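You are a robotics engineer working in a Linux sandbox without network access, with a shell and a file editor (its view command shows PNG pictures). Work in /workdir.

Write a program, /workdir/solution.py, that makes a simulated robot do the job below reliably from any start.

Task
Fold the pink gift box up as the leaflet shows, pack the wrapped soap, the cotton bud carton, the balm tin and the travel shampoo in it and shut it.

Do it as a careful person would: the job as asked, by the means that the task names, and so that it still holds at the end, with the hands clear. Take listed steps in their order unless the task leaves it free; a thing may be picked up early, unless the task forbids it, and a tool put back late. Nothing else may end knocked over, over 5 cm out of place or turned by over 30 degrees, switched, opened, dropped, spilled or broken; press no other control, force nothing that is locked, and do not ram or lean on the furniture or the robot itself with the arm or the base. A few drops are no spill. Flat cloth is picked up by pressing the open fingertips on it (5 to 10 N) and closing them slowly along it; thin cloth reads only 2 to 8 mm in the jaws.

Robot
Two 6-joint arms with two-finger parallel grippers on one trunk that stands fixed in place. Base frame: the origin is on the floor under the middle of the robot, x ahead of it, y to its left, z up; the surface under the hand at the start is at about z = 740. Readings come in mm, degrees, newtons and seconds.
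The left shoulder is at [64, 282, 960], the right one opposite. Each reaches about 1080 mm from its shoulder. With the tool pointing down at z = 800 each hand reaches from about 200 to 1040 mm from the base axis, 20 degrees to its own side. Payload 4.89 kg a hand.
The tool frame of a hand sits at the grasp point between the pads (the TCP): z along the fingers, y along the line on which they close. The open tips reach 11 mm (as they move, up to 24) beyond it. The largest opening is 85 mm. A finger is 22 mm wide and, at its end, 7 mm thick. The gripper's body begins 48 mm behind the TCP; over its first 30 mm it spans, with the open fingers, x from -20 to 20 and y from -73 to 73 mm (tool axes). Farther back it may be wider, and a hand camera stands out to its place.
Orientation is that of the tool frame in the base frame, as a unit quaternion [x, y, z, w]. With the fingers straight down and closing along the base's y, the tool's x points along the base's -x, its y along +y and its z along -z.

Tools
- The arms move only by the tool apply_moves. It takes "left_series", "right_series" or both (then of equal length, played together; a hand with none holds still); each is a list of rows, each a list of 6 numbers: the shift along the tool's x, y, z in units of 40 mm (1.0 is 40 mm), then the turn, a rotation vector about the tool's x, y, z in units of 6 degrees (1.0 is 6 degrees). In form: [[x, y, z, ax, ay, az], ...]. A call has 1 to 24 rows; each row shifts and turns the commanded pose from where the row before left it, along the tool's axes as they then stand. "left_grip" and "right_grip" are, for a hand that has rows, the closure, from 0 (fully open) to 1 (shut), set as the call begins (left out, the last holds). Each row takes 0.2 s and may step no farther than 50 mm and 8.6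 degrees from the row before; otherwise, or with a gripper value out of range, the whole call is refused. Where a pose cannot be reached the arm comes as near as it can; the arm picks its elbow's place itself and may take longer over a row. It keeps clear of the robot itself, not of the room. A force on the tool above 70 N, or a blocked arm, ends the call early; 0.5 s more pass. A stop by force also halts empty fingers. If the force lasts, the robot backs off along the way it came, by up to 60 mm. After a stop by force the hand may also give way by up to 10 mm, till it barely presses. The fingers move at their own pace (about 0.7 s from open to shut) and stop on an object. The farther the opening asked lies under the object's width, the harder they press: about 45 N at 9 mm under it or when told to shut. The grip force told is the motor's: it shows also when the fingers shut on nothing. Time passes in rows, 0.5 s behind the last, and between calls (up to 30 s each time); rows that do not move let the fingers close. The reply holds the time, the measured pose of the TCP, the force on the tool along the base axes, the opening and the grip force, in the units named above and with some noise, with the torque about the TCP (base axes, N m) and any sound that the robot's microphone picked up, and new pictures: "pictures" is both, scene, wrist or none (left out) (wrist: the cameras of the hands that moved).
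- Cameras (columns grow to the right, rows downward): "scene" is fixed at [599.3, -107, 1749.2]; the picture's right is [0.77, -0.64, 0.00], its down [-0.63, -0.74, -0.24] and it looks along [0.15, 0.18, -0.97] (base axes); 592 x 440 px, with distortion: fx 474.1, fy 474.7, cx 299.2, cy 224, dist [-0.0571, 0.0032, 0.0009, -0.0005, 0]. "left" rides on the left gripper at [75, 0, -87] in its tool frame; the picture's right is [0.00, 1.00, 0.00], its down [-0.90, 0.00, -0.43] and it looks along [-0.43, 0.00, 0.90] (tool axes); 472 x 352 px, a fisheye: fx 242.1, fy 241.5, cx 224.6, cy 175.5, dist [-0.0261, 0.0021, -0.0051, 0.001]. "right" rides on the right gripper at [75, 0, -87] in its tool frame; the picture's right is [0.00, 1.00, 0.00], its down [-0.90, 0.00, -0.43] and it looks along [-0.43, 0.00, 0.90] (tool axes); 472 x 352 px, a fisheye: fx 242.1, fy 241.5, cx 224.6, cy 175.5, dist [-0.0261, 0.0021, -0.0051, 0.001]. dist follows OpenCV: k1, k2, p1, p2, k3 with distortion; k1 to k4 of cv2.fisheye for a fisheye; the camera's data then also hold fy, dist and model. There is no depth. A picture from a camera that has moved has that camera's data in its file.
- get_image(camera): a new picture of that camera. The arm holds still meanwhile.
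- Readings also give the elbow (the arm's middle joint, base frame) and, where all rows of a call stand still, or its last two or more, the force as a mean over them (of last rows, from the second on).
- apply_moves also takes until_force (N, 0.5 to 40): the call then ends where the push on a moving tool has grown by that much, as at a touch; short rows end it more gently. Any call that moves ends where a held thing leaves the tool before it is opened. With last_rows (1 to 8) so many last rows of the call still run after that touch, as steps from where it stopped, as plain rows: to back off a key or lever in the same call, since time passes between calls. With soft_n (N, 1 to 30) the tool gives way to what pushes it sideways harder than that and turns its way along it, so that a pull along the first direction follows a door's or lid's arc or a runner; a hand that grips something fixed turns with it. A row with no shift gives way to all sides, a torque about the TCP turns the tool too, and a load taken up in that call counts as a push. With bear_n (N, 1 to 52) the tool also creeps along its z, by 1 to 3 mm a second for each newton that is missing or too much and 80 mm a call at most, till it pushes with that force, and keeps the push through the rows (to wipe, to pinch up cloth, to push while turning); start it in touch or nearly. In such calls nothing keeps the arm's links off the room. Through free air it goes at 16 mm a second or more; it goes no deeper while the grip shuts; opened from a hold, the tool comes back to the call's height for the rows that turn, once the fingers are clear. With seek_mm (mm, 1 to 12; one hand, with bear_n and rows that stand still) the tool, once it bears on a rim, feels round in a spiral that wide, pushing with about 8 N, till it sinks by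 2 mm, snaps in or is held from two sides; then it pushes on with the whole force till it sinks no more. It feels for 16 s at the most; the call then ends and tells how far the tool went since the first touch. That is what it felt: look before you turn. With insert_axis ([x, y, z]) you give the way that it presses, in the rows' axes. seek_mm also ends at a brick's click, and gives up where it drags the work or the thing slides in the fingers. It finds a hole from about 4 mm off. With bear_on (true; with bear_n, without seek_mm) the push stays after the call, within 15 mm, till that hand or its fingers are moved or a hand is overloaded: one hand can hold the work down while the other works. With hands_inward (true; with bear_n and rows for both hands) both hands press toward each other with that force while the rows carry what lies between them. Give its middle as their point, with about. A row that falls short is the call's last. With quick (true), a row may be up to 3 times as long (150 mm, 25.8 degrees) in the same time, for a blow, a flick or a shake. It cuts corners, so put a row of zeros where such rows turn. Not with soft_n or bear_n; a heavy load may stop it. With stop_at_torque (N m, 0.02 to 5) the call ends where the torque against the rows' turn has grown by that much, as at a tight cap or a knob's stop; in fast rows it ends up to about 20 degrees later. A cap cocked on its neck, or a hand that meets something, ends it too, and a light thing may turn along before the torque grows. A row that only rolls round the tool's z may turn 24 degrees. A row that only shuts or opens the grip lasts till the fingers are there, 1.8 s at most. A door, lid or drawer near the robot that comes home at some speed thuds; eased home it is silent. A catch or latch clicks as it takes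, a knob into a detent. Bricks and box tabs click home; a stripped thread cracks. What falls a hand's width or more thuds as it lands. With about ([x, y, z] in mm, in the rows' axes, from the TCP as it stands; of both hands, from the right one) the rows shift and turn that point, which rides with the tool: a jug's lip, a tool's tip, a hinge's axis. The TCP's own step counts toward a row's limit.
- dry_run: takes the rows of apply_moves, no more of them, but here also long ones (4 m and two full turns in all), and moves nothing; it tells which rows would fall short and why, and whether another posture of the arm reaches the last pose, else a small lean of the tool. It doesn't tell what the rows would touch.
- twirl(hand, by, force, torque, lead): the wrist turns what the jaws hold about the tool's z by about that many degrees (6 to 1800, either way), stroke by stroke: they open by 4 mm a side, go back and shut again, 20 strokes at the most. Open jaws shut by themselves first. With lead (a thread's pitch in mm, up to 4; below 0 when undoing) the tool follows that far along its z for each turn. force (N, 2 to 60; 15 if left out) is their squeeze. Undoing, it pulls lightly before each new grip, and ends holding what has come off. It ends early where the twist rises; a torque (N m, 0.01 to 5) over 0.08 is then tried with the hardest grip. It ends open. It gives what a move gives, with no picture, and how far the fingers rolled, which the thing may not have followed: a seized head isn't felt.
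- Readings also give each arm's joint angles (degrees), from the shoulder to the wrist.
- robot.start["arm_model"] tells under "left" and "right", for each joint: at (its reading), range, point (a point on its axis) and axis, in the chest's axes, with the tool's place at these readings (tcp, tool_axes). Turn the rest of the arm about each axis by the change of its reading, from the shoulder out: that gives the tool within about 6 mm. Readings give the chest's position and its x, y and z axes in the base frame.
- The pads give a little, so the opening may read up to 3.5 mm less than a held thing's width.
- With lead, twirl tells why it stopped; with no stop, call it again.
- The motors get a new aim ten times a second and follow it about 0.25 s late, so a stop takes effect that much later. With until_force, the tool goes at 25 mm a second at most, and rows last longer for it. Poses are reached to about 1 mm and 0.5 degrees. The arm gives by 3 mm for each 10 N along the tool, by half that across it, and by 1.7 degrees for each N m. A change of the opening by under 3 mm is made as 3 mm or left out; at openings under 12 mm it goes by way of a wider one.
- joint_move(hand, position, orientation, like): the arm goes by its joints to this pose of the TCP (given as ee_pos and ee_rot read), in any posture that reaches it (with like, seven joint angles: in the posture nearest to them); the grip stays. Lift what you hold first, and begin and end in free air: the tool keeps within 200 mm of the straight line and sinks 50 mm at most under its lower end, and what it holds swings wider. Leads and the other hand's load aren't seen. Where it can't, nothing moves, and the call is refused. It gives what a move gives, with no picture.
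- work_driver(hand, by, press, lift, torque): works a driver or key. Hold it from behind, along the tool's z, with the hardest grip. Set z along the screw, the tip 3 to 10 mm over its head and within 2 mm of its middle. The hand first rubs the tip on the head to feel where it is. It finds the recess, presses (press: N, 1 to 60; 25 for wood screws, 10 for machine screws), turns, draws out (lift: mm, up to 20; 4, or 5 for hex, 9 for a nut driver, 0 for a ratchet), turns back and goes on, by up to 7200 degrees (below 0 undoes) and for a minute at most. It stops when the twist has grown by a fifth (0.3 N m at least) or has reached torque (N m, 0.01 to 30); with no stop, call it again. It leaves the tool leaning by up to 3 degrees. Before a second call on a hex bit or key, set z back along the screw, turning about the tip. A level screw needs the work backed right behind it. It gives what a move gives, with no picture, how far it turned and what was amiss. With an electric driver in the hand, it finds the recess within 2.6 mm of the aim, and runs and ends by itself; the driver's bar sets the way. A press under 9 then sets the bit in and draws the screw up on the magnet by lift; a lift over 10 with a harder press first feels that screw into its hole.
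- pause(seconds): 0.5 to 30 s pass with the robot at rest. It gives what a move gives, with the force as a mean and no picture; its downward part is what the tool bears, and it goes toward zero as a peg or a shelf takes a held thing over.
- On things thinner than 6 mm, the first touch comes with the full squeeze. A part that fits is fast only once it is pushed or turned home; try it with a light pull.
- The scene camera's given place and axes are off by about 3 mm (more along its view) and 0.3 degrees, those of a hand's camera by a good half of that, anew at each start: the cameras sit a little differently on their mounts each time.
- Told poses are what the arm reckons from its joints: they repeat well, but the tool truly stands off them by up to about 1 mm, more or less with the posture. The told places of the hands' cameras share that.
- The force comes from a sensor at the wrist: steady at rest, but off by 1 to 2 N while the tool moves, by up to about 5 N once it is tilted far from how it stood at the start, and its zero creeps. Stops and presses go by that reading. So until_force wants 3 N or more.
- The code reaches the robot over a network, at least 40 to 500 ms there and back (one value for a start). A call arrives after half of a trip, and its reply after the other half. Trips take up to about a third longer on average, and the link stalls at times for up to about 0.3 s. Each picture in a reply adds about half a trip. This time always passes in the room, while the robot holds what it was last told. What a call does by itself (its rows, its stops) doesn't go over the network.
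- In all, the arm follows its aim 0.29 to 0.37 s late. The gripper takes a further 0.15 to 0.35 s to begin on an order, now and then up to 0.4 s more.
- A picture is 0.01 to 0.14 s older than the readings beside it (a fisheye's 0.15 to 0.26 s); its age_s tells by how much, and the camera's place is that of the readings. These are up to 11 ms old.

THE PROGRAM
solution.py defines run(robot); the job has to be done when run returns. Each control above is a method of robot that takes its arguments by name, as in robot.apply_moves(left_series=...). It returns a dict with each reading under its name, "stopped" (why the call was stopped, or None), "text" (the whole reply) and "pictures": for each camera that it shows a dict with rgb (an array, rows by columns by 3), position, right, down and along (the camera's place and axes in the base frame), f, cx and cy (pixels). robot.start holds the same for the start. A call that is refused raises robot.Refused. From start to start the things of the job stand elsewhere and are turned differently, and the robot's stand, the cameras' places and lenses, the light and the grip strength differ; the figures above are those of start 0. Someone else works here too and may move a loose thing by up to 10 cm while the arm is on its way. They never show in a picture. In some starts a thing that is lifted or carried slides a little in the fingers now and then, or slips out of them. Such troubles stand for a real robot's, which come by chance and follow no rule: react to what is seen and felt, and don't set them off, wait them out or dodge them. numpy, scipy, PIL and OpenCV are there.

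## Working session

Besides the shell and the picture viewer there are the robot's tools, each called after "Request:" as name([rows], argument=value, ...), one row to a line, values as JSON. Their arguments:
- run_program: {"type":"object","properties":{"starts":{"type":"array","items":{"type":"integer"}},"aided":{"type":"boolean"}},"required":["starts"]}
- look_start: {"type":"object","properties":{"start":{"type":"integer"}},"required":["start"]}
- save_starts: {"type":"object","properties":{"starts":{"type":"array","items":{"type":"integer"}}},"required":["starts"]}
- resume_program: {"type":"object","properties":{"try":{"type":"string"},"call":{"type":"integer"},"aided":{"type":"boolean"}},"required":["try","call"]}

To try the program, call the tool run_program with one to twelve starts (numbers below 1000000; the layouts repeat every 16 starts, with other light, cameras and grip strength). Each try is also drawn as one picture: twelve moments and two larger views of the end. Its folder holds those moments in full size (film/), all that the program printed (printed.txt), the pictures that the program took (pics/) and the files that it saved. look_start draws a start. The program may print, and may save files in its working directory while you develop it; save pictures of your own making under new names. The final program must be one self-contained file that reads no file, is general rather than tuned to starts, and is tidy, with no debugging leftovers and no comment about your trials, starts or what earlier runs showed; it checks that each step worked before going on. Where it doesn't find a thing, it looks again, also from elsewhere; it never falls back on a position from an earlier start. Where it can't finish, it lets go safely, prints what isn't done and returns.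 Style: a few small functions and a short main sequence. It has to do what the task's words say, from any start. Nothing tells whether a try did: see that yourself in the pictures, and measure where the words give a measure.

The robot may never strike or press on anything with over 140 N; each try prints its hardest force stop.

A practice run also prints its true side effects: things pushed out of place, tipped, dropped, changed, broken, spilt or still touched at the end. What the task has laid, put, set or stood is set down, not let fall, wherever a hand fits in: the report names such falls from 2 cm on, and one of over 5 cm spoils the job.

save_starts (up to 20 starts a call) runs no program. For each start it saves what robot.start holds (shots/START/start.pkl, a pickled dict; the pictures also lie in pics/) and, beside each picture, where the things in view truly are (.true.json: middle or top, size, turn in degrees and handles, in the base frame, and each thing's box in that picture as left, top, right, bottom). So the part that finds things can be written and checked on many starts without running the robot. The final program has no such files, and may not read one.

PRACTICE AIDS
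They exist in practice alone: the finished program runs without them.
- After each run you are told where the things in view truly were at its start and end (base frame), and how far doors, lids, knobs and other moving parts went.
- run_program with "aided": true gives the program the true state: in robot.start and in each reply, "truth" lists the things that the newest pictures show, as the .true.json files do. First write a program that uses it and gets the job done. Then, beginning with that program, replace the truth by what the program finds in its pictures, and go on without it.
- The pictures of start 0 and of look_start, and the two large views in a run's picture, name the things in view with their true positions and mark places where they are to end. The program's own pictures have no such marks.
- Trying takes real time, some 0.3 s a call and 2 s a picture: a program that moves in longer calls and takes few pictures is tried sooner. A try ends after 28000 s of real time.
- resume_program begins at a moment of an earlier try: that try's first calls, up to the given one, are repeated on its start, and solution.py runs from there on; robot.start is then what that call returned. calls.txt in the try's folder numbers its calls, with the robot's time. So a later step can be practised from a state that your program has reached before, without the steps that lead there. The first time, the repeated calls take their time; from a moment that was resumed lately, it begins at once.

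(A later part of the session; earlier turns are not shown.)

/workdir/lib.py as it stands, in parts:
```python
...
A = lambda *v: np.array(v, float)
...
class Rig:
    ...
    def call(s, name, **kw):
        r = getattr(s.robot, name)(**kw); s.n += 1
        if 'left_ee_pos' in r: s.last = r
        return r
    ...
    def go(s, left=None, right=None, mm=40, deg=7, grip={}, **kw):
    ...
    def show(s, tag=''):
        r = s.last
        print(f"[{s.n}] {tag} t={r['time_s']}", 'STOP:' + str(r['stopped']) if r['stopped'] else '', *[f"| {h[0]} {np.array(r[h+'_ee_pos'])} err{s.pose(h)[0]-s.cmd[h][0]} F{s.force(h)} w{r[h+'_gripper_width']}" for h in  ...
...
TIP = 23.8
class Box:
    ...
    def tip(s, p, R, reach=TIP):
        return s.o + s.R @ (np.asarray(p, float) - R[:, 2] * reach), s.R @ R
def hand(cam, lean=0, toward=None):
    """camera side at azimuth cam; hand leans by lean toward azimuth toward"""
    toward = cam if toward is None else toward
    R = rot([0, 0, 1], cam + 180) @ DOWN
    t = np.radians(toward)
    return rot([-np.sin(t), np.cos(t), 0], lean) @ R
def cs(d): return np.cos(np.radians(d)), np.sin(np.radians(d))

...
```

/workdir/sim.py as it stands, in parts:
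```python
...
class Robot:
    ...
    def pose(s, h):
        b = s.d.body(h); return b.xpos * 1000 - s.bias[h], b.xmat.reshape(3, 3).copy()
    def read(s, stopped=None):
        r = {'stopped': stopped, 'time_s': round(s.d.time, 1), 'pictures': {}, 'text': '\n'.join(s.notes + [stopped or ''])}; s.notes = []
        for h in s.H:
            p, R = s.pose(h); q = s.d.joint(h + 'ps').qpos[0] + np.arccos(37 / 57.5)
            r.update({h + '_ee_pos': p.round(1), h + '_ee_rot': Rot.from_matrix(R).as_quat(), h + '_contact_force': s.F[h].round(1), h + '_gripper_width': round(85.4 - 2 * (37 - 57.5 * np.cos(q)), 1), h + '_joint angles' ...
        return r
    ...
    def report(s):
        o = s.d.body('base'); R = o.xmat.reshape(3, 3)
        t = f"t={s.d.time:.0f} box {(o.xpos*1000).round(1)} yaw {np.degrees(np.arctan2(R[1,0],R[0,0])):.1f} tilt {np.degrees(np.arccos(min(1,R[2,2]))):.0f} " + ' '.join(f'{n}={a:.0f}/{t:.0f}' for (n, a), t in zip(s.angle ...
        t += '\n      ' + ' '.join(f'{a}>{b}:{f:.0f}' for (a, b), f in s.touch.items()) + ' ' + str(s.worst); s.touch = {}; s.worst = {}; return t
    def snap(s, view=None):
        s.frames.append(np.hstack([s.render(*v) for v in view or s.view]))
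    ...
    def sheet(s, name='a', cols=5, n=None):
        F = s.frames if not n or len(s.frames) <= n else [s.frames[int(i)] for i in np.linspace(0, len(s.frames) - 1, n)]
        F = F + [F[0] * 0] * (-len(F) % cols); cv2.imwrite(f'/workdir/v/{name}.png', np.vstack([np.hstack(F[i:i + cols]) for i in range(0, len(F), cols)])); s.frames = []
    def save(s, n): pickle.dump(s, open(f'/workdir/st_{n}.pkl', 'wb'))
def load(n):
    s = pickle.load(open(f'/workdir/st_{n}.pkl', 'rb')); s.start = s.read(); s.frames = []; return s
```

View /workdir/v/a.png

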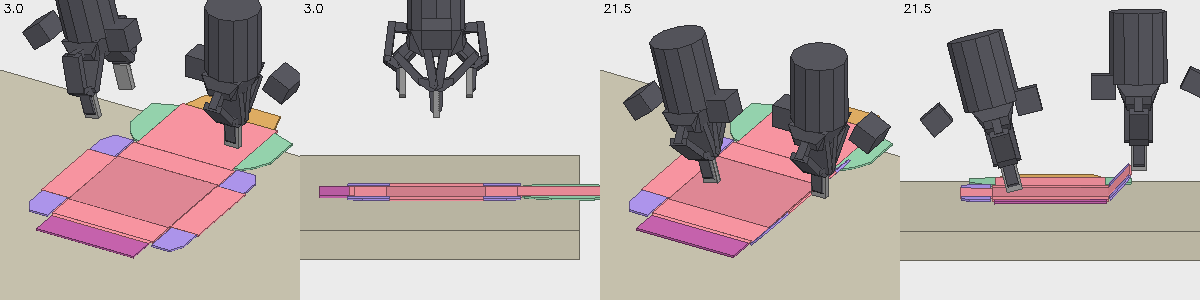

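```bash
cd /workdir && ls && cat lib.py && cat t1.py
```

```text
e.py
lib.py
log.txt
pics
runs
shots
sim.py
solution.py
start0
t1.py
v
vis.py
import numpy as np, cv2, json, pickle
from scipy.spatial.transform import Rotation as Rot, Slerp
np.set_printoptions(precision=1, suppress=True, linewidth=200)
HANDS = ('left', 'right')
A = lambda *v: np.array(v, float)
def unit(v):
    v = np.asarray(v, float); return v / np.linalg.norm(v)
def rot(axis, deg):
    return Rot.from_rotvec(unit(axis) * np.radians(deg)).as_matrix()
def tool(z, y):
    z = unit(z); y = unit(np.asarray(y, float) - z * (z @ y)); return np.column_stack([np.cross(y, z), y, z])
DOWN = tool([0, 0, -1], [0, 1, 0])

class Rig:
    def __init__(s, robot):
        s.robot = robot; s.last = robot.start; s.n = 0
        s.cmd = {h: s.pose(h) for h in HANDS}
    def pose(s, h):
        return np.array(s.last[h + '_ee_pos']), Rot.from_quat(s.last[h + '_ee_rot']).as_matrix()
    def force(s, h):
        return np.array(s.last[h + '_contact_force'])
    def call(s, name, **kw):
        r = getattr(s.robot, name)(**kw); s.n += 1
        if 'left_ee_pos' in r: s.last = r
        return r
    def rows(s, h, poses):
        p, R = s.cmd[h]; out = []
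        for q, Q in poses:
            out.append([*(R.T @ (q - p) / 40), *(Rot.from_matrix(R.T @ Q).as_rotvec(degrees=True) / 6)]); p, R = q, Q
        return [[float(x) for x in r] for r in out]
    def go(s, left=None, right=None, mm=40, deg=7, grip={}, **kw):
        ways = {h: ([w] if isinstance(w, tuple) else w) for h, w in zip(HANDS, (left, right)) if w is not None}
        at = {h: s.cmd[h] for h in ways}; poses = {h: [] for h in ways}
        for i in range(max(map(len, ways.values()))):
            to = {h: w[min(i, len(w) - 1)] for h, w in ways.items()}
            rv = {h: Rot.from_matrix(at[h][1].T @ to[h][1]).as_rotvec() for h in ways}
            n = max(1, *[int(np.ceil(max(np.linalg.norm(to[h][0] - at[h][0]) / mm, np.degrees(np.linalg.norm(rv[h])) / deg) - 1e-6)) for h in ways])
            for h in ways:
                poses[h] += [(at[h][0] + (to[h][0] - at[h][0]) * k / n, at[h][1] @ Rot.from_rotvec(rv[h] * k / n).as_matrix()) for k in range(1, n + 1)]
            at = to
        N = len(next(iter(poses.values()))); pics = kw.pop('pictures', None)
        for i in range(0, N, 24):
            args = {h + '_series': s.rows(h, poses[h][i:i + 24]) for h in ways}
            args.update({h + '_grip': float(g) for h, g in grip.items()})
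            if pics and i + 24 >= N: args['pictures'] = pics
            r = s.call('apply_moves', **args, **kw)
            for h in ways: s.cmd[h] = poses[h][min(i + 24, N) - 1]
            if r['stopped']:
                for h in ways: s.cmd[h] = s.pose(h)
                break
        return r
    def show(s, tag=''):
        r = s.last
        print(f"[{s.n}] {tag} t={r['time_s']}", 'STOP:' + str(r['stopped']) if r['stopped'] else '', *[f"| {h[0]} {np.array(r[h+'_ee_pos'])} err{s.pose(h)[0]-s.cmd[h][0]} F{s.force(h)} w{r[h+'_gripper_width']}" for h in HANDS])
    def pic(s, cam, name=None):
        r = s.call('get_image', camera=cam)
        p = r['pictures'][cam]
        if name: pickle.dump(p, open(name + '.pkl', 'wb'))
        return r

LOG = open('log.txt', 'w')
def log(*a):
    print(*a, file=LOG, flush=True)
def _show(s, tag='', *hands):
    r = s.last
    extra = [l[:160] for l in r['text'].split('\n') if not l.startswith(('time_s', 'left_', 'right_', 'chest', 'left joints', 'right joints', 'taken', 'head pan'))]
    extra = ['TOUCH' if 'changed by as much as was asked' in l or 'the force on the tool changed' in l else l for l in extra]
    log(f"[{s.n}] {tag}", *[f"| {h[0]} e{s.pose(h)[0]-s.cmd[h][0]} F{s.force(h)}" + (f" w{r[h+'_gripper_width']}" if r[h+'_gripper_width'] > .5 else '') for h in hands or HANDS], *extra)
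Rig.show = _show
SHORT = {'right lid wing':'Rw','left lid wing':'Lw','right back ear':'Rbe','left back ear':'Lbe','right front ear':'Rfe','left front ear':'Lfe','right side':'R','left side':'L','lid':'lid','back wall':'back','lid flap':'flap','front wall':'front','wall top':'top','inner wall':'inner'}
def truth(g, tag='', cams=('scene',)):
    T = {}
    for c in cams:
        for t in g.call('get_image', camera=c).get('truth', []): T[t['name']] = t
    b = T.get('pink gift box')
    log(f'   T[{g.n}] {tag}', b and (b['centre'], b['yaw'], b['tilt']), ' '.join(f"{s}={T['pink gift box '+n]['now']:.1f}" for n, s in SHORT.items() if abs(T.get('pink gift box ' + n, {}).get('now', 0)) > .25))
    return T
TIP = 23.8
class Box:
    def __init__(s, x, y, yaw):
        s.o = A(x, y, 740); s.R = rot([0, 0, 1], yaw)
    def tip(s, p, R, reach=TIP):
        return s.o + s.R @ (np.asarray(p, float) - R[:, 2] * reach), s.R @ R
def hand(cam, lean=0, toward=None):
    """camera side at azimuth cam; hand leans by lean toward azimuth toward"""
    toward = cam if toward is None else toward
    R = rot([0, 0, 1], cam + 180) @ DOWN
    t = np.radians(toward)
    return rot([-np.sin(t), np.cos(t), 0], lean) @ R
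def cs(d): return np.cos(np.radians(d)), np.sin(np.radians(d))

def hold(g, h, pose, n=15):
    p, R = pose
    g.go(**{h: (p + A(0, 0, 12), R)})
    g.go(**{h: (p - A(0, 0, 6), R)}, mm=3, until_force=4)
    g.go(**{h: [g.cmd[h]] * 4}, bear_n=n, bear_on=True); g.cmd[h] = g.pose(h); g.show('hold')
def lift(g, h, dz=15):
    p, R = g.cmd[h]
    g.go(**{h: (p + A(0, 0, dz), R)}); g.show('lift'); g.cmd[h] = g.pose(h)
import sim, time
exec(open('lib.py').read())
log=print
r=sim.Robot(); g=Rig(r); B=Box(600,0,90); t=time.time()
H = hand(180, 15); P = hand(0, 0)
g.go(right=B.tip([-50, 0, 120], H), left=B.tip([145, 0, 120], P), grip={'left': 1, 'right': 0}); r.snap([(-60,30),(0,5)])
g.go(right=g.cmd['right'], grip={'right':1})
g.go(left=B.tip([145, 0, 12], P)); hold(g, 'right', B.tip([-50, 0, 3], H), 20)
g.go(left=B.tip([145, 0, -5], P), mm=3, until_force=4); g.show('table')
z0 = g.cmd['left'][0][2] - 740 - TIP; x0=137.5; print(z0)
def at(a, push, r=45):
    c, s = cs(a); return B.tip([x0 - 45 - push + r * c, 0, z0 + r * s], P)
g.go(left=[at(0, -1), at(0, 4), at(5, 4), at(10, 4)], mm=1.5); g.show('up', 'left'); print(r.report())
g.go(left=[at(5, 4), at(3, 3), at(3, -3)], mm=1.5); print(r.report())
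g.go(left=[at(-.5, -3), at(-.5, 4), at(5, 4), at(10, 4),at(20,4),at(30,4),at(45,4)], mm=1.5); g.show('up', 'left'); print(r.report())
r.snap([(-60,30),(-90,5)]); r.sheet(cols=2); print(time.time()-t)
```

View /workdir/start0/pics/000_scene.png

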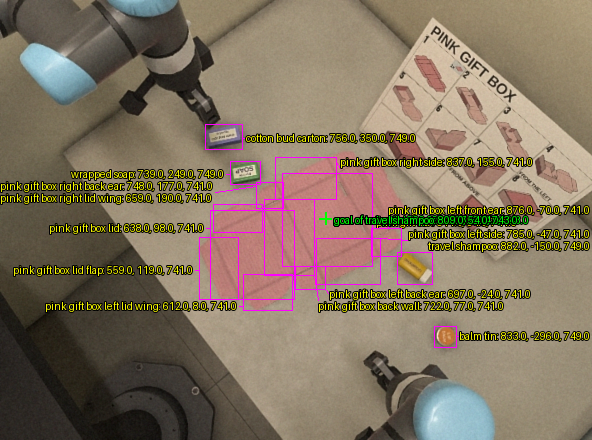

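```bash
cd /workdir && ls v runs runs/008_start15 && cat shots/0/pics/000_scene.true.json | head -c 5000
```

```text
runs:
002_start0
003_start0
004_start15
005_start15
006_start15
007_start15
008_start15
009_start15

runs/008_start15:
calls.txt
film
film.png
log.txt
pics
printed.txt
solution.py

v:
a.png
all0.png
all1.png
b.png
s0.png
{"time_s": 0.0, "things": [{"name": "pink gift box", "centre": [811.0, 54.0, 741.0], "size": [163.0, 138.0, 3.0], "yaw": 76.0, "tilt": 0, "foot_top_z": [740.0, 743.0], "box": [282, 173, 372, 266]}, {"name": "wrapped soap", "centre": [739.0, 249.0, 749.0], "size": [62.0, 40.0, 19.0], "yaw": 151.0, "tilt": 0, "foot_top_z": [740.0, 759.0], "box": [230, 161, 260, 184]}, {"name": "pink gift box inside", "top": [809.0, 54.0, 743.0], "size": [136.0, 101.0], "yaw": 76.0}, {"name": "cotton bud carton", "centre": [756.0, 350.0, 749.0], "size": [76.0, 38.0, 18.0], "yaw": -28.0, "tilt": 0, "foot_top_z": [740.0, 758.0], "box": [205, 124, 242, 149]}, {"name": "balm tin", "centre": [833.0, -296.0, 749.0], "size": [41.0, 41.0, 18.0], "yaw": -129.0, "tilt": 0, "foot_top_z": [740.0, 758.0], "box": [434, 326, 456, 347]}, {"name": "travel shampoo", "centre": [882.0, -150.0, 749.0], "size": [34.0, 70.0, 19.0], "yaw": -169.0, "tilt": 1, "foot_top_z": [739.0, 759.0], "box": [397, 252, 432, 284]}, {"name": "pink gift box right lid wing", "centre": [659.0, 190.0, 741.0], "handles": [[652.0, 204.0, 741.0]], "moves": "turns", "axis": [0.97, -0.25, 0.0], "pivot": [657.0, 173.0, 741.0], "now": 0.0, "shut_open": [90.0, 0.0], "box": [213, 204, 262, 232]}, {"name": "pink gift box right back ear", "centre": [748.0, 177.0, 741.0], "handles": [[729.0, 178.0, 741.0]], "moves": "turns", "axis": [0.25, 0.97, 0.0], "pivot": [773.0, 172.0, 741.0], "now": 0.0, "shut_open": [90.0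, 0.0], "box": [256, 182, 283, 208]}, {"name": "pink gift box left back ear", "centre": [697.0, -24.0, 741.0], "handles": [[680.0, -10.0, 741.0]], "moves": "turns", "axis": [0.25, 0.97, 0.0], "pivot": [721.0, -31.0, 741.0], "now": 0.0, "shut_open": [90.0, 0.0], "box": [295, 266, 325, 289]}, {"name": "pink gift box right side", "centre": [837.0, 155.0, 741.0], "moves": "turns", "axis": [0.97, -0.25, 0.0], "pivot": [831.0, 133.0, 741.0], "now": 0.0, "shut_open": [90.0, 0.0], "box": [275, 157, 336, 199]}, {"name": "pink gift box left side", "centre": [785.0, -47.0, 741.0], "moves": "turns", "axis": [-0.97, 0.25, 0.0], "pivot": [790.0, -25.0, 741.0], "now": 0.0, "shut_open": [90.0, 0.0], "box": [316, 238, 380, 284]}, {"name": "pink gift box lid", "centre": [638.0, 98.0, 741.0], "moves": "turns", "axis": [0.25, 0.97, 0.0], "pivot": [700.0, 82.0, 741.0], "now": 0.0, "shut_open": [90.0, 0.0], "box": [210, 210, 294, 299]}, {"name": "pink gift box back wall", "centre": [722.0, 77.0, 741.0], "moves": "turns", "axis": [0.25, 0.97, 0.0], "pivot": [744.0, 71.0, 741.0], "now": -0.0, "shut_open": [90.0, 0.0], "box": [264, 199, 314, 275]}, {"name": "pink gift box left lid wing", "centre": [612.0, 8.0, 741.0], "handles": [[599.0, -1.0, 741.0]], "moves": "turns", "axis": [-0.97, 0.25, 0.0], "pivot": [619.0, 24.0, 741.0], "now": 0.0, "shut_open": [90.0, 0.0], "box": [243, 274, 292, 310]}, {"name": "pink gift box lid flap", "centre": [559.0, 119.0, 741.0], "handles": [[548.0, 121.0, 741.0]], "moves": "turns", "axis": [0.25, 0.97, 0.0], "pivot": [576.0, 114.0, 741.0], "now": 0.0, "shut_open": [90.0, 0.0], "box": [199, 237, 238, 299]}, {"name": "pink gift box left front ear", "centre": [876.0, -70.0, 741.0], "handles": [[900.0, -67.0, 741.0]], "moves": "turns", "axis": [-0.25, -0.97, 0.0], "pivot":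 [848.0, -64.0, 741.0], "now": -0.0, "shut_open": [90.0, 0.0], "box": [371, 228, 401, 256]}]}
```

```bash
cd /workdir && sed -n '/^def run/,$p' runs/008_start15/solution.py; cat runs/008_start15/log.txt; cat runs/008_start15/printed.txt | tail -20; cat runs/009_start15/log.txt
```

```text
def run(robot):
    g = Rig(robot)
    B = Box(726, 96, 98)
    H = hand(180, 15); P = hand(0, 0)
    g.go(right=B.tip([-50, 0, 120], H), left=B.tip([145, 0, 120], P), grip={'left': 1, 'right': 1})
    g.go(left=B.tip([145, 0, 12], P)); hold(g, 'right', B.tip([-50, 0, 3], H), 20)
    g.go(left=B.tip([145, 0, -5], P), mm=3, until_force=4); g.show('table')
    z0 = g.cmd['left'][0][2] - 740 - TIP; log(z0)
    g.go(left=B.tip([145, 0, z0 + 1.2], P)); g.go(left=B.tip([130, 0, z0 + 1.2], P), mm=1, until_force=4); g.show('edge')
    x0 = (B.R.T @ (g.cmd['left'][0] - B.o))[0]; log(x0)
    def at(a, push, r=45):
        c, s = cs(a); return B.tip([x0 - 45 - push + r * c, 0, z0 + r * s], P)
    g.go(left=[at(0, -1), at(0, 4), at(5, 4), at(10, 4)], mm=1.5); g.show('up', 'left'); truth(g, 'up', ('left',))
    g.go(left=[at(5, 4), at(3, 3), at(3, -3)], mm=1.5); g.show('off', 'left'); truth(g, 'off', ('left',))
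    g.go(left=[at(-.5, -3), at(-.5, 4), at(5, 4), at(10, 4)], mm=1.5); g.show('up', 'left'); truth(g, 'up', ('left',))
    for a in (15, 20, 30, 45):
        g.go(left=[at(a, 4)], mm=2); g.show(a, 'left'); T = truth(g, a, ('left',))
        if T['pink gift box right side']['now'] < 3: break
    if T['pink gift box right side']['now'] < 3:
        g.go(left=[B.tip([145, 0, 12], P), at(0, -5)], mm=8)
        g.go(left=[at(-1, -3), at(-1, 7), at(5, 7), at(10, 7)], mm=1.5); g.show('up', 'left')
        for a in (15, 20, 30, 45):
            g.go(left=[at(a, 7)], mm=2); g.show(a); T = truth(g, a, ('left',))
            if T['pink gift box right side']['now'] < 3: return
    def face(a, r=32, off=0):
        c, s = cs(a); return B.tip([81.5 + 11 + r * c + (1.3 + off) * s, 0, z0 + 1.3 + r * s - (1.3 + off) * c], P)
    for top in (60, 90, 110, 130, 150):
        g.go(left=[face(a, 34) for a in np.linspace(55, top, 8)] + [face(top, 34)] * 2, mm=5); g.show(top, 'left'); truth(g, top, ('left',))
        g.go(left=[face(a, 34) for a in np.linspace(top, 55, 8)] + [face(25, 40)], mm=8); g.show('off', 'left'); truth(g, 'released', ('left',))
        if top == 90:
            g.call('pause', seconds=20); truth(g, 'later', ('left',))
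    lift(g, 'right')
[5] hold | l e[-0.9  0.4 -0.5] F[0.5 0.3 0.7] | r e[0. 0. 0.] F[-4.8 -4.9 18.5]
[6] table | l e[0. 0. 0.] F[0.5 0.5 0.7] | r e[0.1 0.2 0. ] F[-4.3 -4.4 18.4] TOUCH
0.09999999999997655
[8] edge | l e[0. 0. 0.] F[0.8 1.2 0.6] | r e[0.3 0.3 0. ] F[-3.6 -3.9 18.4] TOUCH
137.92882441843577
[9] up | l e[ 0.2  3.6 -0.6] F[-0.5 10.4 -1.4]
   T[10] up ([728.0, 96.0, 741.0], 98.0, 0) R=9.2
[11] off | l e[ 0.8 -0.1 -0.5] F[0.1 0.2 0.6]
   T[12] off ([728.0, 96.0, 741.0], 98.0, 0) R=1.2
[13] up | l e[ 0.4  3.5 -1.2] F[-0.4  9.5 -2.2]
   T[14] up ([728.0, 96.0, 741.0], 98.0, 0) R=9.9
[15] 15 | l e[ 0.1  3.3 -1.3] F[-0.7  9.3 -2.7]
   T[16] 15 ([728.0, 96.0, 742.0], 98.0, 0) R=13.1 L=0.4
[17] 20 | l e[ 0.3  3.3 -1.6] F[-0.9 10.5 -2. ]
   T[18] 20 ([728.0, 96.0, 742.0], 98.0, 0) R=19.8 L=0.5
[19] 30 | l e[ 0.6  2.8 -0.9] F[-1.7 10.1  0.7]
   T[20] 30 ([728.0, 96.0, 741.0], 98.0, 0) R=30.6 L=0.5
[21] 45 | l e[0.6 1.8 0.9] F[-0.5  8.8  2.2]
   T[22] 45 ([728.0, 96.0, 741.0], 98.0, 0) R=48.2 L=0.5
[23] 60 | l e[0.9 1.4 0.3] F[0.7 4.3 1.8]
   T[24] 60 ([728.0, 96.0, 741.0], 98.0, 0) R=65.2 L=0.5
[25] off | l e[ 1.1 -0.1 -0.1] F[0.3 0.8 0.4]
   T[26] released ([728.0, 96.0, 741.0], 98.0, 0) R=36.4 L=0.5
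[27] 90 | l e[ 0.9  0.5 -0.5] F[ 1.2  2.7 -1.3]
   T[28] 90 ([728.0, 96.0, 741.0], 98.0, 0) R=89.0 L=0.5
[29] off | l e[ 1.  -0.3 -0.3] F[ 1.  -0.1  0.6]
   T[30] released ([728.0, 96.0, 741.0], 98.0, 0) R=45.6 L=0.5
   T[32] later ([728.0, 96.0, 741.0], 98.0, 0) R=45.6 L=0.5
[33] 110 | l e[ 0.6 -0.1  0. ] F[ 0.2  4.2 -1. ]
   T[34] 110 ([728.0, 96.0, 741.0], 98.0, 0) R=110.2 L=0.5
[35] off | l e[ 0.6 -0.4 -0.7] F[0.6 0.1 0.2]
   T[36] released ([728.0, 96.0, 741.0], 98.0, 0) R=57.2 L=0.5
[37] 130 | l e[ 0.3 -0.1 -0.1] F[0.8 4.1 0.7]
   T[38] 130 ([728.0, 96.0, 741.0], 98.0, 0) R=130.5 L=0.5
[39] off | l e[ 0.6 -1.3 -0.7] F[0.6 0.6 0.9]
   T[40] released ([728.0, 97.0, 741.0], 98.0, 0) R=68.6 L=0.5
[41] 150 | l e[0.4 2.  2.8] F[-2.6 10.7  8.3]
   T[42] 150 ([728.0, 96.0, 741.0], 98.0, 0) Rbe=-20.4 Rfe=-20.4 R=144.0 L=0.5
[43] off | l e[ 0.6 -1.4 -1.1] F[ 0.  -0.2  0. ]
   T[44] released ([728.0, 96.0, 741.0], 98.0, 0) Rbe=-7.4 Rfe=-7.4 R=78.6 L=0.5
[45] lift | l e[ 0.8 -1.5 -1.5] F[0.  0.3 0.4] | r e[-0.9  1.3 -9.7] F[0.7 0.1 0.4]
[1] 130 | l e[0.1 0.7 0.1] F[0.9 3.5 1.7]
   T[3] released ([728.0, 97.0, 741.0], 98.0, 0) R=71.6 L=0.5
[4] 130 | l e[0.2 0.7 0.3] F[0.6 3.7 1.6]
   T[6] released ([728.0, 97.0, 741.0], 98.0, 0) R=73.3 L=0.5
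[7] 130 | l e[0.3 0.4 0.1] F[0.7 3.9 0.6]
[9] waited | l e[0.3 0.3 0.1] F[0.7 3.9 0.5]
   T[11] released ([728.0, 97.0, 741.0], 98.0, 0) R=76.6 L=0.5
[12] 130 | l e[-0.   0.7  0. ] F[1.  3.7 0.9]
[18] waited | l e[-0.2  0.6  0. ] F[0.3 3.2 1. ]
   T[20] released ([728.0, 97.0, 741.0], 98.0, 0) R=76.6 L=0.5
[21] 75 | l e[ 0.2  0.  -0.1] F[ 0.4  1.2 -0.3]
[22] 80 | l e[-0.4 -0.1 -0.5] F[ 1.   1.2 -0.2]
[23] 90 | l e[ 0.5  0.3 -0.3] F[ 0.4  2.2 -0.1]
[24] 100 | l e[0.1 0.1 0.2] F[ 0.5  1.8 -0.7]
[25] 110 | l e[ 0.3  0.  -0.2] F[-0.4  1.8  0.7]
[26] 120 | l e[0.1 0.3 0.2] F[0.1 3.3 0.4]
[28] free | l e[-0.2 -0.6 -0.2] F[ 0.   0.5 -0.4]
```

```bash
cd /workdir && python3 - <<'E'
import json,glob,pickle
for i in range(16):
    T={}
    for f in glob.glob(f'shots/{i}/pics/*.true.json'):
        for t in json.load(open(f))['things']: T[t['name']]=t
    b=T['pink gift box']; s=pickle.load(open(f'shots/{i}/start.pkl','rb'))
    print(i,b['centre'][:2],b['yaw'],*[f"{n.split()[-1][:4]}:{T[n]['centre'][0]:.0f},{T[n]['centre'][1]:.0f},{T[n]['yaw']:.0f}" if n in T else n.split()[-1][:4]+':?' for n in ('wrapped soap','cotton bud carton','balm tin','travel shampoo')], [n for n in T if 'pink' not in n and n not in ('wrapped soap','cotton bud carton','balm tin','travel shampoo')])
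E
```

```text
0 [811.0, 54.0] 76.0 soap:739,249,151 cart:756,350,-28 tin:833,-296,-129 sham:882,-150,-169 []
1 [762.0, 54.0] 109.0 soap:646,351,-95 cart:816,398,-90 tin:781,-297,160 sham:872,-137,-43 []
2 [623.0, -136.0] 92.0 soap:679,134,177 cart:657,367,-39 tin:522,-422,56 sham:634,-316,82 []
3 [728.0, 180.0] 169.0 soap:672,456,-45 cart:864,384,133 tin:825,-217,-2 sham:690,-275,47 []
4 [679.0, -18.0] -170.0 soap:525,169,16 cart:694,390,-18 tin:919,-285,-46 sham:439,-204,84 []
5 [764.0, -41.0] 100.0 soap:680,264,-132 cart:941,397,157 tin:642,-247,-125 sham:844,-247,144 []
6 [717.0, -70.0] 65.0 soap:759,213,-86 cart:585,251,-85 tin:706,-365,115 sham:927,-295,159 []
7 [754.0, 7.0] 62.0 soap:775,273,-41 cart:904,372,-142 tin:644,-200,27 sham:808,-385,176 []
8 [519.0, -30.0] -26.0 soap:796,266,-38 cart:800,-54,-25 tin:534,-335,122 sham:657,-187,-87 []
9 [795.0, 99.0] -177.0 soap:995,408,-135 cart:590,350,129 tin:617,-52,130 sham:728,-261,-73 []
10 [789.0, 97.0] -162.0 soap:857,435,-93 cart:707,422,102 tin:655,-108,78 sham:547,74,48 []
11 [683.0, 1.0] 117.0 soap:651,300,-17 cart:490,135,-15 tin:677,-208,-46 sham:856,-227,-29 []
12 [804.0, 16.0] 60.0 soap:754,376,147 cart:926,189,156 tin:718,-219,123 sham:1016,-100,-71 []
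13 [508.0, 58.0] -136.0 soap:448,377,-8 cart:654,310,-11 tin:693,-265,-105 sham:641,-391,151 []
14 [749.0, 154.0] 153.0 soap:565,216,-156 cart:460,249,-153 tin:551,-136,139 sham:705,-236,80 []
15 [726.0, 96.0] 98.0 soap:740,441,-50 cart:826,349,-100 tin:744,-102,66 sham:639,-184,-99 []
```

```bash
cd /workdir
cat > fold.py <<'E'
CARD = 1.45
OTHER = {'left': 'right', 'right': 'left'}
HAND_AT = {1: 'left', -1: 'right'}
UP = A(0, 0, 1)
CLEAR = 125

class Crease:
    """A fold line of the flat card: a point on it, the way to the panel's free edge, and the distance to that edge."""
    def __init__(s, x, y, out, length):
        s.at, s.out, s.length = A(x, y, 0), A(*cs(out), 0), length
    def point(s, u, z):
        return s.at + s.out * u + UP * z

def over(pose, z):
    return A(*pose[0][:2], 740 + TIP + z), pose[1]

def press(g, B, h, xy, R, n=20):
    g.go(**{h: B.tip([*xy, 12], R)})
    g.go(**{h: B.tip([*xy, -4], R)}, mm=3, until_force=4)
    p, Q = g.cmd[h]
    g.go(**{h: [(p - UP * n / 3.2, Q)] * 3}, bear_n=n, bear_on=True, **BEAR(Q)); g.cmd[h] = g.pose(h); g.show('press', h)

def BEAR(Q): return dict(insert_axis=[float(v) for v in Q.T @ -UP])

def rise(g, *hands, z=CLEAR):
    g.go(**{h: over(g.cmd[h], z) for h in hands})

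def raise_panel(g, B, h, c, R, half=11, push=4, to=50):
    """Lift a panel that lies flat by friction at its free edge; returns a function that places the finger's face."""
    L = c.length
    g.go(**{h: B.tip(c.point(L + half + 7, 8), R)})
    g.go(**{h: B.tip(c.point(L + half + 7, -5), R)}, mm=3, until_force=4)
    floor = g.cmd[h][0][2] - B.tip([0, 0, 0], R)[0][2]
    g.go(**{h: B.tip(c.point(L + half + 7, floor + 1.2), R)})
    g.go(**{h: B.tip(c.point(L + half - 7, floor + 1.2), R)}, mm=1.5, until_force=4); g.show('edge', h)
    edge = (B.R.T @ (g.cmd[h][0] - B.tip(c.point(L + half, 0), R)[0])) @ c.out
    log('   floor %.1f edge %.1f' % (floor, edge))
    face = lambda u, z: B.tip(c.point(u + half + edge, z + floor), R)
    arc = lambda a, d: face(L * cs(a)[0] - d, L * cs(a)[1])
    bite = np.degrees(8 / L)
    g.go(**{h: [arc(0, -1), arc(0, push), arc(bite / 2, push), arc(bite, push), arc(bite / 2, push), arc(bite * .3, push - 1), arc(bite * .3, -3),
                face(L + 3, -.4), face(L - push, -.4), arc(bite / 2, push), arc(bite, push)]}, mm=1.5)
    g.show('bite', h)
    g.go(**{h: [arc(a, push * min(1, (70 - a) / 35)) for a in np.linspace(bite, to, 9)[1:]]}, mm=3); g.show('raised', h)
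    return face

def on_face(r, a):
    c, s = cs(a)
    return r * c + CARD * s, CARD + r * s - CARD * c

def fold_panel(g, B, h, c, R, top, dwell, half=11):
    face = raise_panel(g, B, h, c, R, half); r = .76 * c.length
    g.go(**{h: [face(*on_face(r, a)) for a in np.linspace(90, top, 6)]}, mm=6); g.show('folded', h)
    if dwell: g.call('pause', seconds=dwell)
    g.go(**{h: [face(*on_face(r, a)) for a in np.linspace(top, 90, 4)] + [face(.6 * c.length, r)]}, mm=10)

def fold_side(g, B, s):
    h = HAND_AT[s]; az = 90 - 90 * s; W, H = hand(az), hand(az + 180, 15)
    g.go(**{h: B.tip([145 * s, 0, CLEAR], W), OTHER[h]: B.tip([-40 * s, 0, CLEAR], H)}, grip={'left': 1, 'right': 1})
    press(g, B, OTHER[h], (-40 * s, 0), H)
    fold_panel(g, B, h, Crease(81.5 * s, 0, az, 45), W, 129, 4)
    rise(g, h)

def fold_ears(g, B, s):
    h = HAND_AT[s]; W = hand(90 - 90 * s)
    for e, top in ((1, 165), (-1, 155)):
        def at(a, r=36, z=12, off=0):
            c, n = cs(a); normal = A(s * c, e * n, 0)
            hinge = A(s * (81.5 + (4 if a < 90 else 2.5)), e * 66, z)
            return B.tip(hinge + r * A(-s * n, e * c, 0) + normal * (CARD + off + 11 * abs(c) + 8 * abs(n)), W)
        g.go(**{h: [over(at(0, off=16), 65), at(0, off=16)]})
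        g.go(**{h: [at(a) for a in np.arange(0, top + 1, top / 12)]}, mm=12); g.show('ear', h)
        g.go(**{h: [at(a) for a in np.linspace(top, 60, 6)] + [over(at(60), 70)]}, mm=20)
    rise(g, h)

def fold_front(g, B, h='left'):
    s = 1 if h == 'left' else -1; W = hand(90 - 90 * s); H = hand(90 + 45 * s, 20)
    c = Crease(0, -69.2, -90, 94.6)
    g.go(**{h: B.tip(c.point(110, CLEAR), W), OTHER[h]: B.tip([-35 * s, 22, CLEAR], H)})
    press(g, B, OTHER[h], (-35 * s, 22), H)
    face = raise_panel(g, B, h, c, W, 8)
    def roll(a, r):
        u, z = on_face(r, a); return face(u, z + 45)
    g.go(**{h: [roll(90, 28)] + [roll(a, 28) for a in (105, 120, 135, 150)] + [roll(165, 26), roll(175, 22)]}, mm=6); g.show('rolled', h)
    jaws = lambda u, z, w: B.tip(c.point(u, z), W, reach=np.interp(w, [0, 17, 43, 64, 85], [23.8, 24.3, 22.1, 18.2, 10.9]))
    g.go(**{h: [jaws(-13, 48.5, 40)] * 2}, grip={h: 1 - 40 / 85}); g.show('open', h)
    g.go(**{h: [jaws(-13, 40, 40), jaws(-17, 30, 40), jaws(-18, 12, 40)]}, mm=5); g.show('down', h)
    for w in (30, 20, 8):
        g.go(**{h: [jaws(CARD - max(w, 10) / 2, 12, w)] * 2}, grip={h: 1 - w / 85}); g.show(w, h)
    g.go(**{h: [jaws(-3.5, 12, 10)] * 2}, grip={h: 1 - 24 / 85})
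    rise(g, h)
E
cat > t2.py <<'E'
import sim, time, sys
exec(open('lib.py').read()); exec(open('fold.py').read())
log=print
def BEAR(Q): return {}
def where(r):
    o=r.d.body('base'); R=o.xmat.reshape(3,3); return Box(*(o.xpos[:2]*1000), np.degrees(np.arctan2(R[1,0],R[0,0])))
def done(r,g,n): print('==',n,r.report()); r.cmds=g.cmd; r.save(n)
def back(n):
    r=sim.load(n); g=Rig(r); g.cmd=r.cmds; return r,g
E
cat > t3.py <<'E'
exec(open('t2.py').read())
r=sim.Robot(); g=Rig(r); r.view=[(-60,35)]
fold_side(g,where(r),1); rise(g,'right'); done(r,g,'s1'); r.snap()
fold_side(g,where(r),-1); done(r,g,'s2'); r.snap()
r.film=[0,2.]
fold_ears(g,where(r),-1); done(r,g,'e1'); rise(g,'left')
r.film=None
B=where(r); g.go(left=B.tip([120,90,CLEAR],hand(0)),right=B.tip([-40,0,CLEAR],hand(180,15))); press(g,B,'right',(-40,0),hand(180,15))
fold_ears(g,where(r),1); rise(g,'right'); done(r,g,'e2'); r.snap()
r.sheet(n=10)
E
time python3 t3.py
```

```text
[4] press | r e[0. 0. 0.] F[ 0.   1.3 19.2] 
[8] edge | l e[0. 0. 0.] F[0. 0. 0.] TOUCH
   floor -0.3 edge -0.3
[10] bite | l e[ 0.   2.8 -0.9] F[ 0.2 11.  -2.5] 
[11] raised | l e[0.  1.7 0.5] F[-0.2  7.3  2.6] 
[12] folded | l e[0.  0.7 2.3] F[-0.   2.7  6. ] 
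== s1 t=27 box [599.7  -1.1 741.6] yaw 90.1 tilt 0 R=65/125
      r_pad>base:6 l_pad>table:1 l_pad>R:6 {'x': 155, 'z': 83, 'q6': 76, 'gap': 62}
[20] press | l e[0. 0. 0.] F[-0.  -1.1 19.4] 
[24] edge | r e[0. 0. 0.] F[0. 0. 0.] TOUCH
   floor -0.3 edge -0.4
[26] bite | r e[ 0.  -2.8 -0.9] F[  0.2 -11.6  -1.7] 
[27] raised | r e[-0.  -1.7  0.6] F[ 0.  -7.9  3.2] 
[28] folded | r e[-0.  -0.7  2.4] F[-0.1 -2.4  6.3] 
== s2 t=52 box [599.6  -0.  741.5] yaw 89.9 tilt 0 R=65/125 L=65/125
      l_pad>base:6 r_pad>table:1 r_pad>L:7 {'x': 177, 'z': 84, 'q6': 76, 'gap': 62}
[33] ear | r e[-0.3  0.2  0. ] F[-2.1  1.4  0.7] 
[36] ear | r e[-0.1  0.   0. ] F[0. 0. 0.] 
== e1 t=66 box [599.6  -0.6 741.5] yaw 89.9 tilt 0 R=65/125 L=50/125 Lbe=81/159
      l_pad>base:10 r_pad>Lbe:2 r_back>Lbe:6 r_foll>Lbe:2 l_plug>right_plug:3 r_coupler>Lbe:5 r_pad>Lfe:2 {'x': 156, 'z': 84, 'q6': 76, 'gap': 45}
[43] press | r e[0. 0. 0.] F[ 0.   1.  19.1] 
[45] ear | l e[-0.3  0.3  0.2] F[-0.3 -0.9  1.8] 
[48] ear | l e[-0.   0.3  0.4] F[ 0.1 -0.7  1.2] 
== e2 t=86 box [597.2  -5.5 741.5] yaw 87.8 tilt 0 R=61/125 L=50/125 Rbe=86/163 Lbe=81/159 Rfe=85/162
      r_pad>base:10 l_pad>Rbe:2 l_back>Rbe:2 l_foll>Rbe:1 l_plug>right_plug:1 l_pad>Rfe:14 l_back>Rfe:3 l_foll>Rfe:1 {'x': 122, 'z': 84, 'q6': 76, 'gap': 46}
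real	0m10.909s
user	0m10.730s
sys	0m0.110s
```

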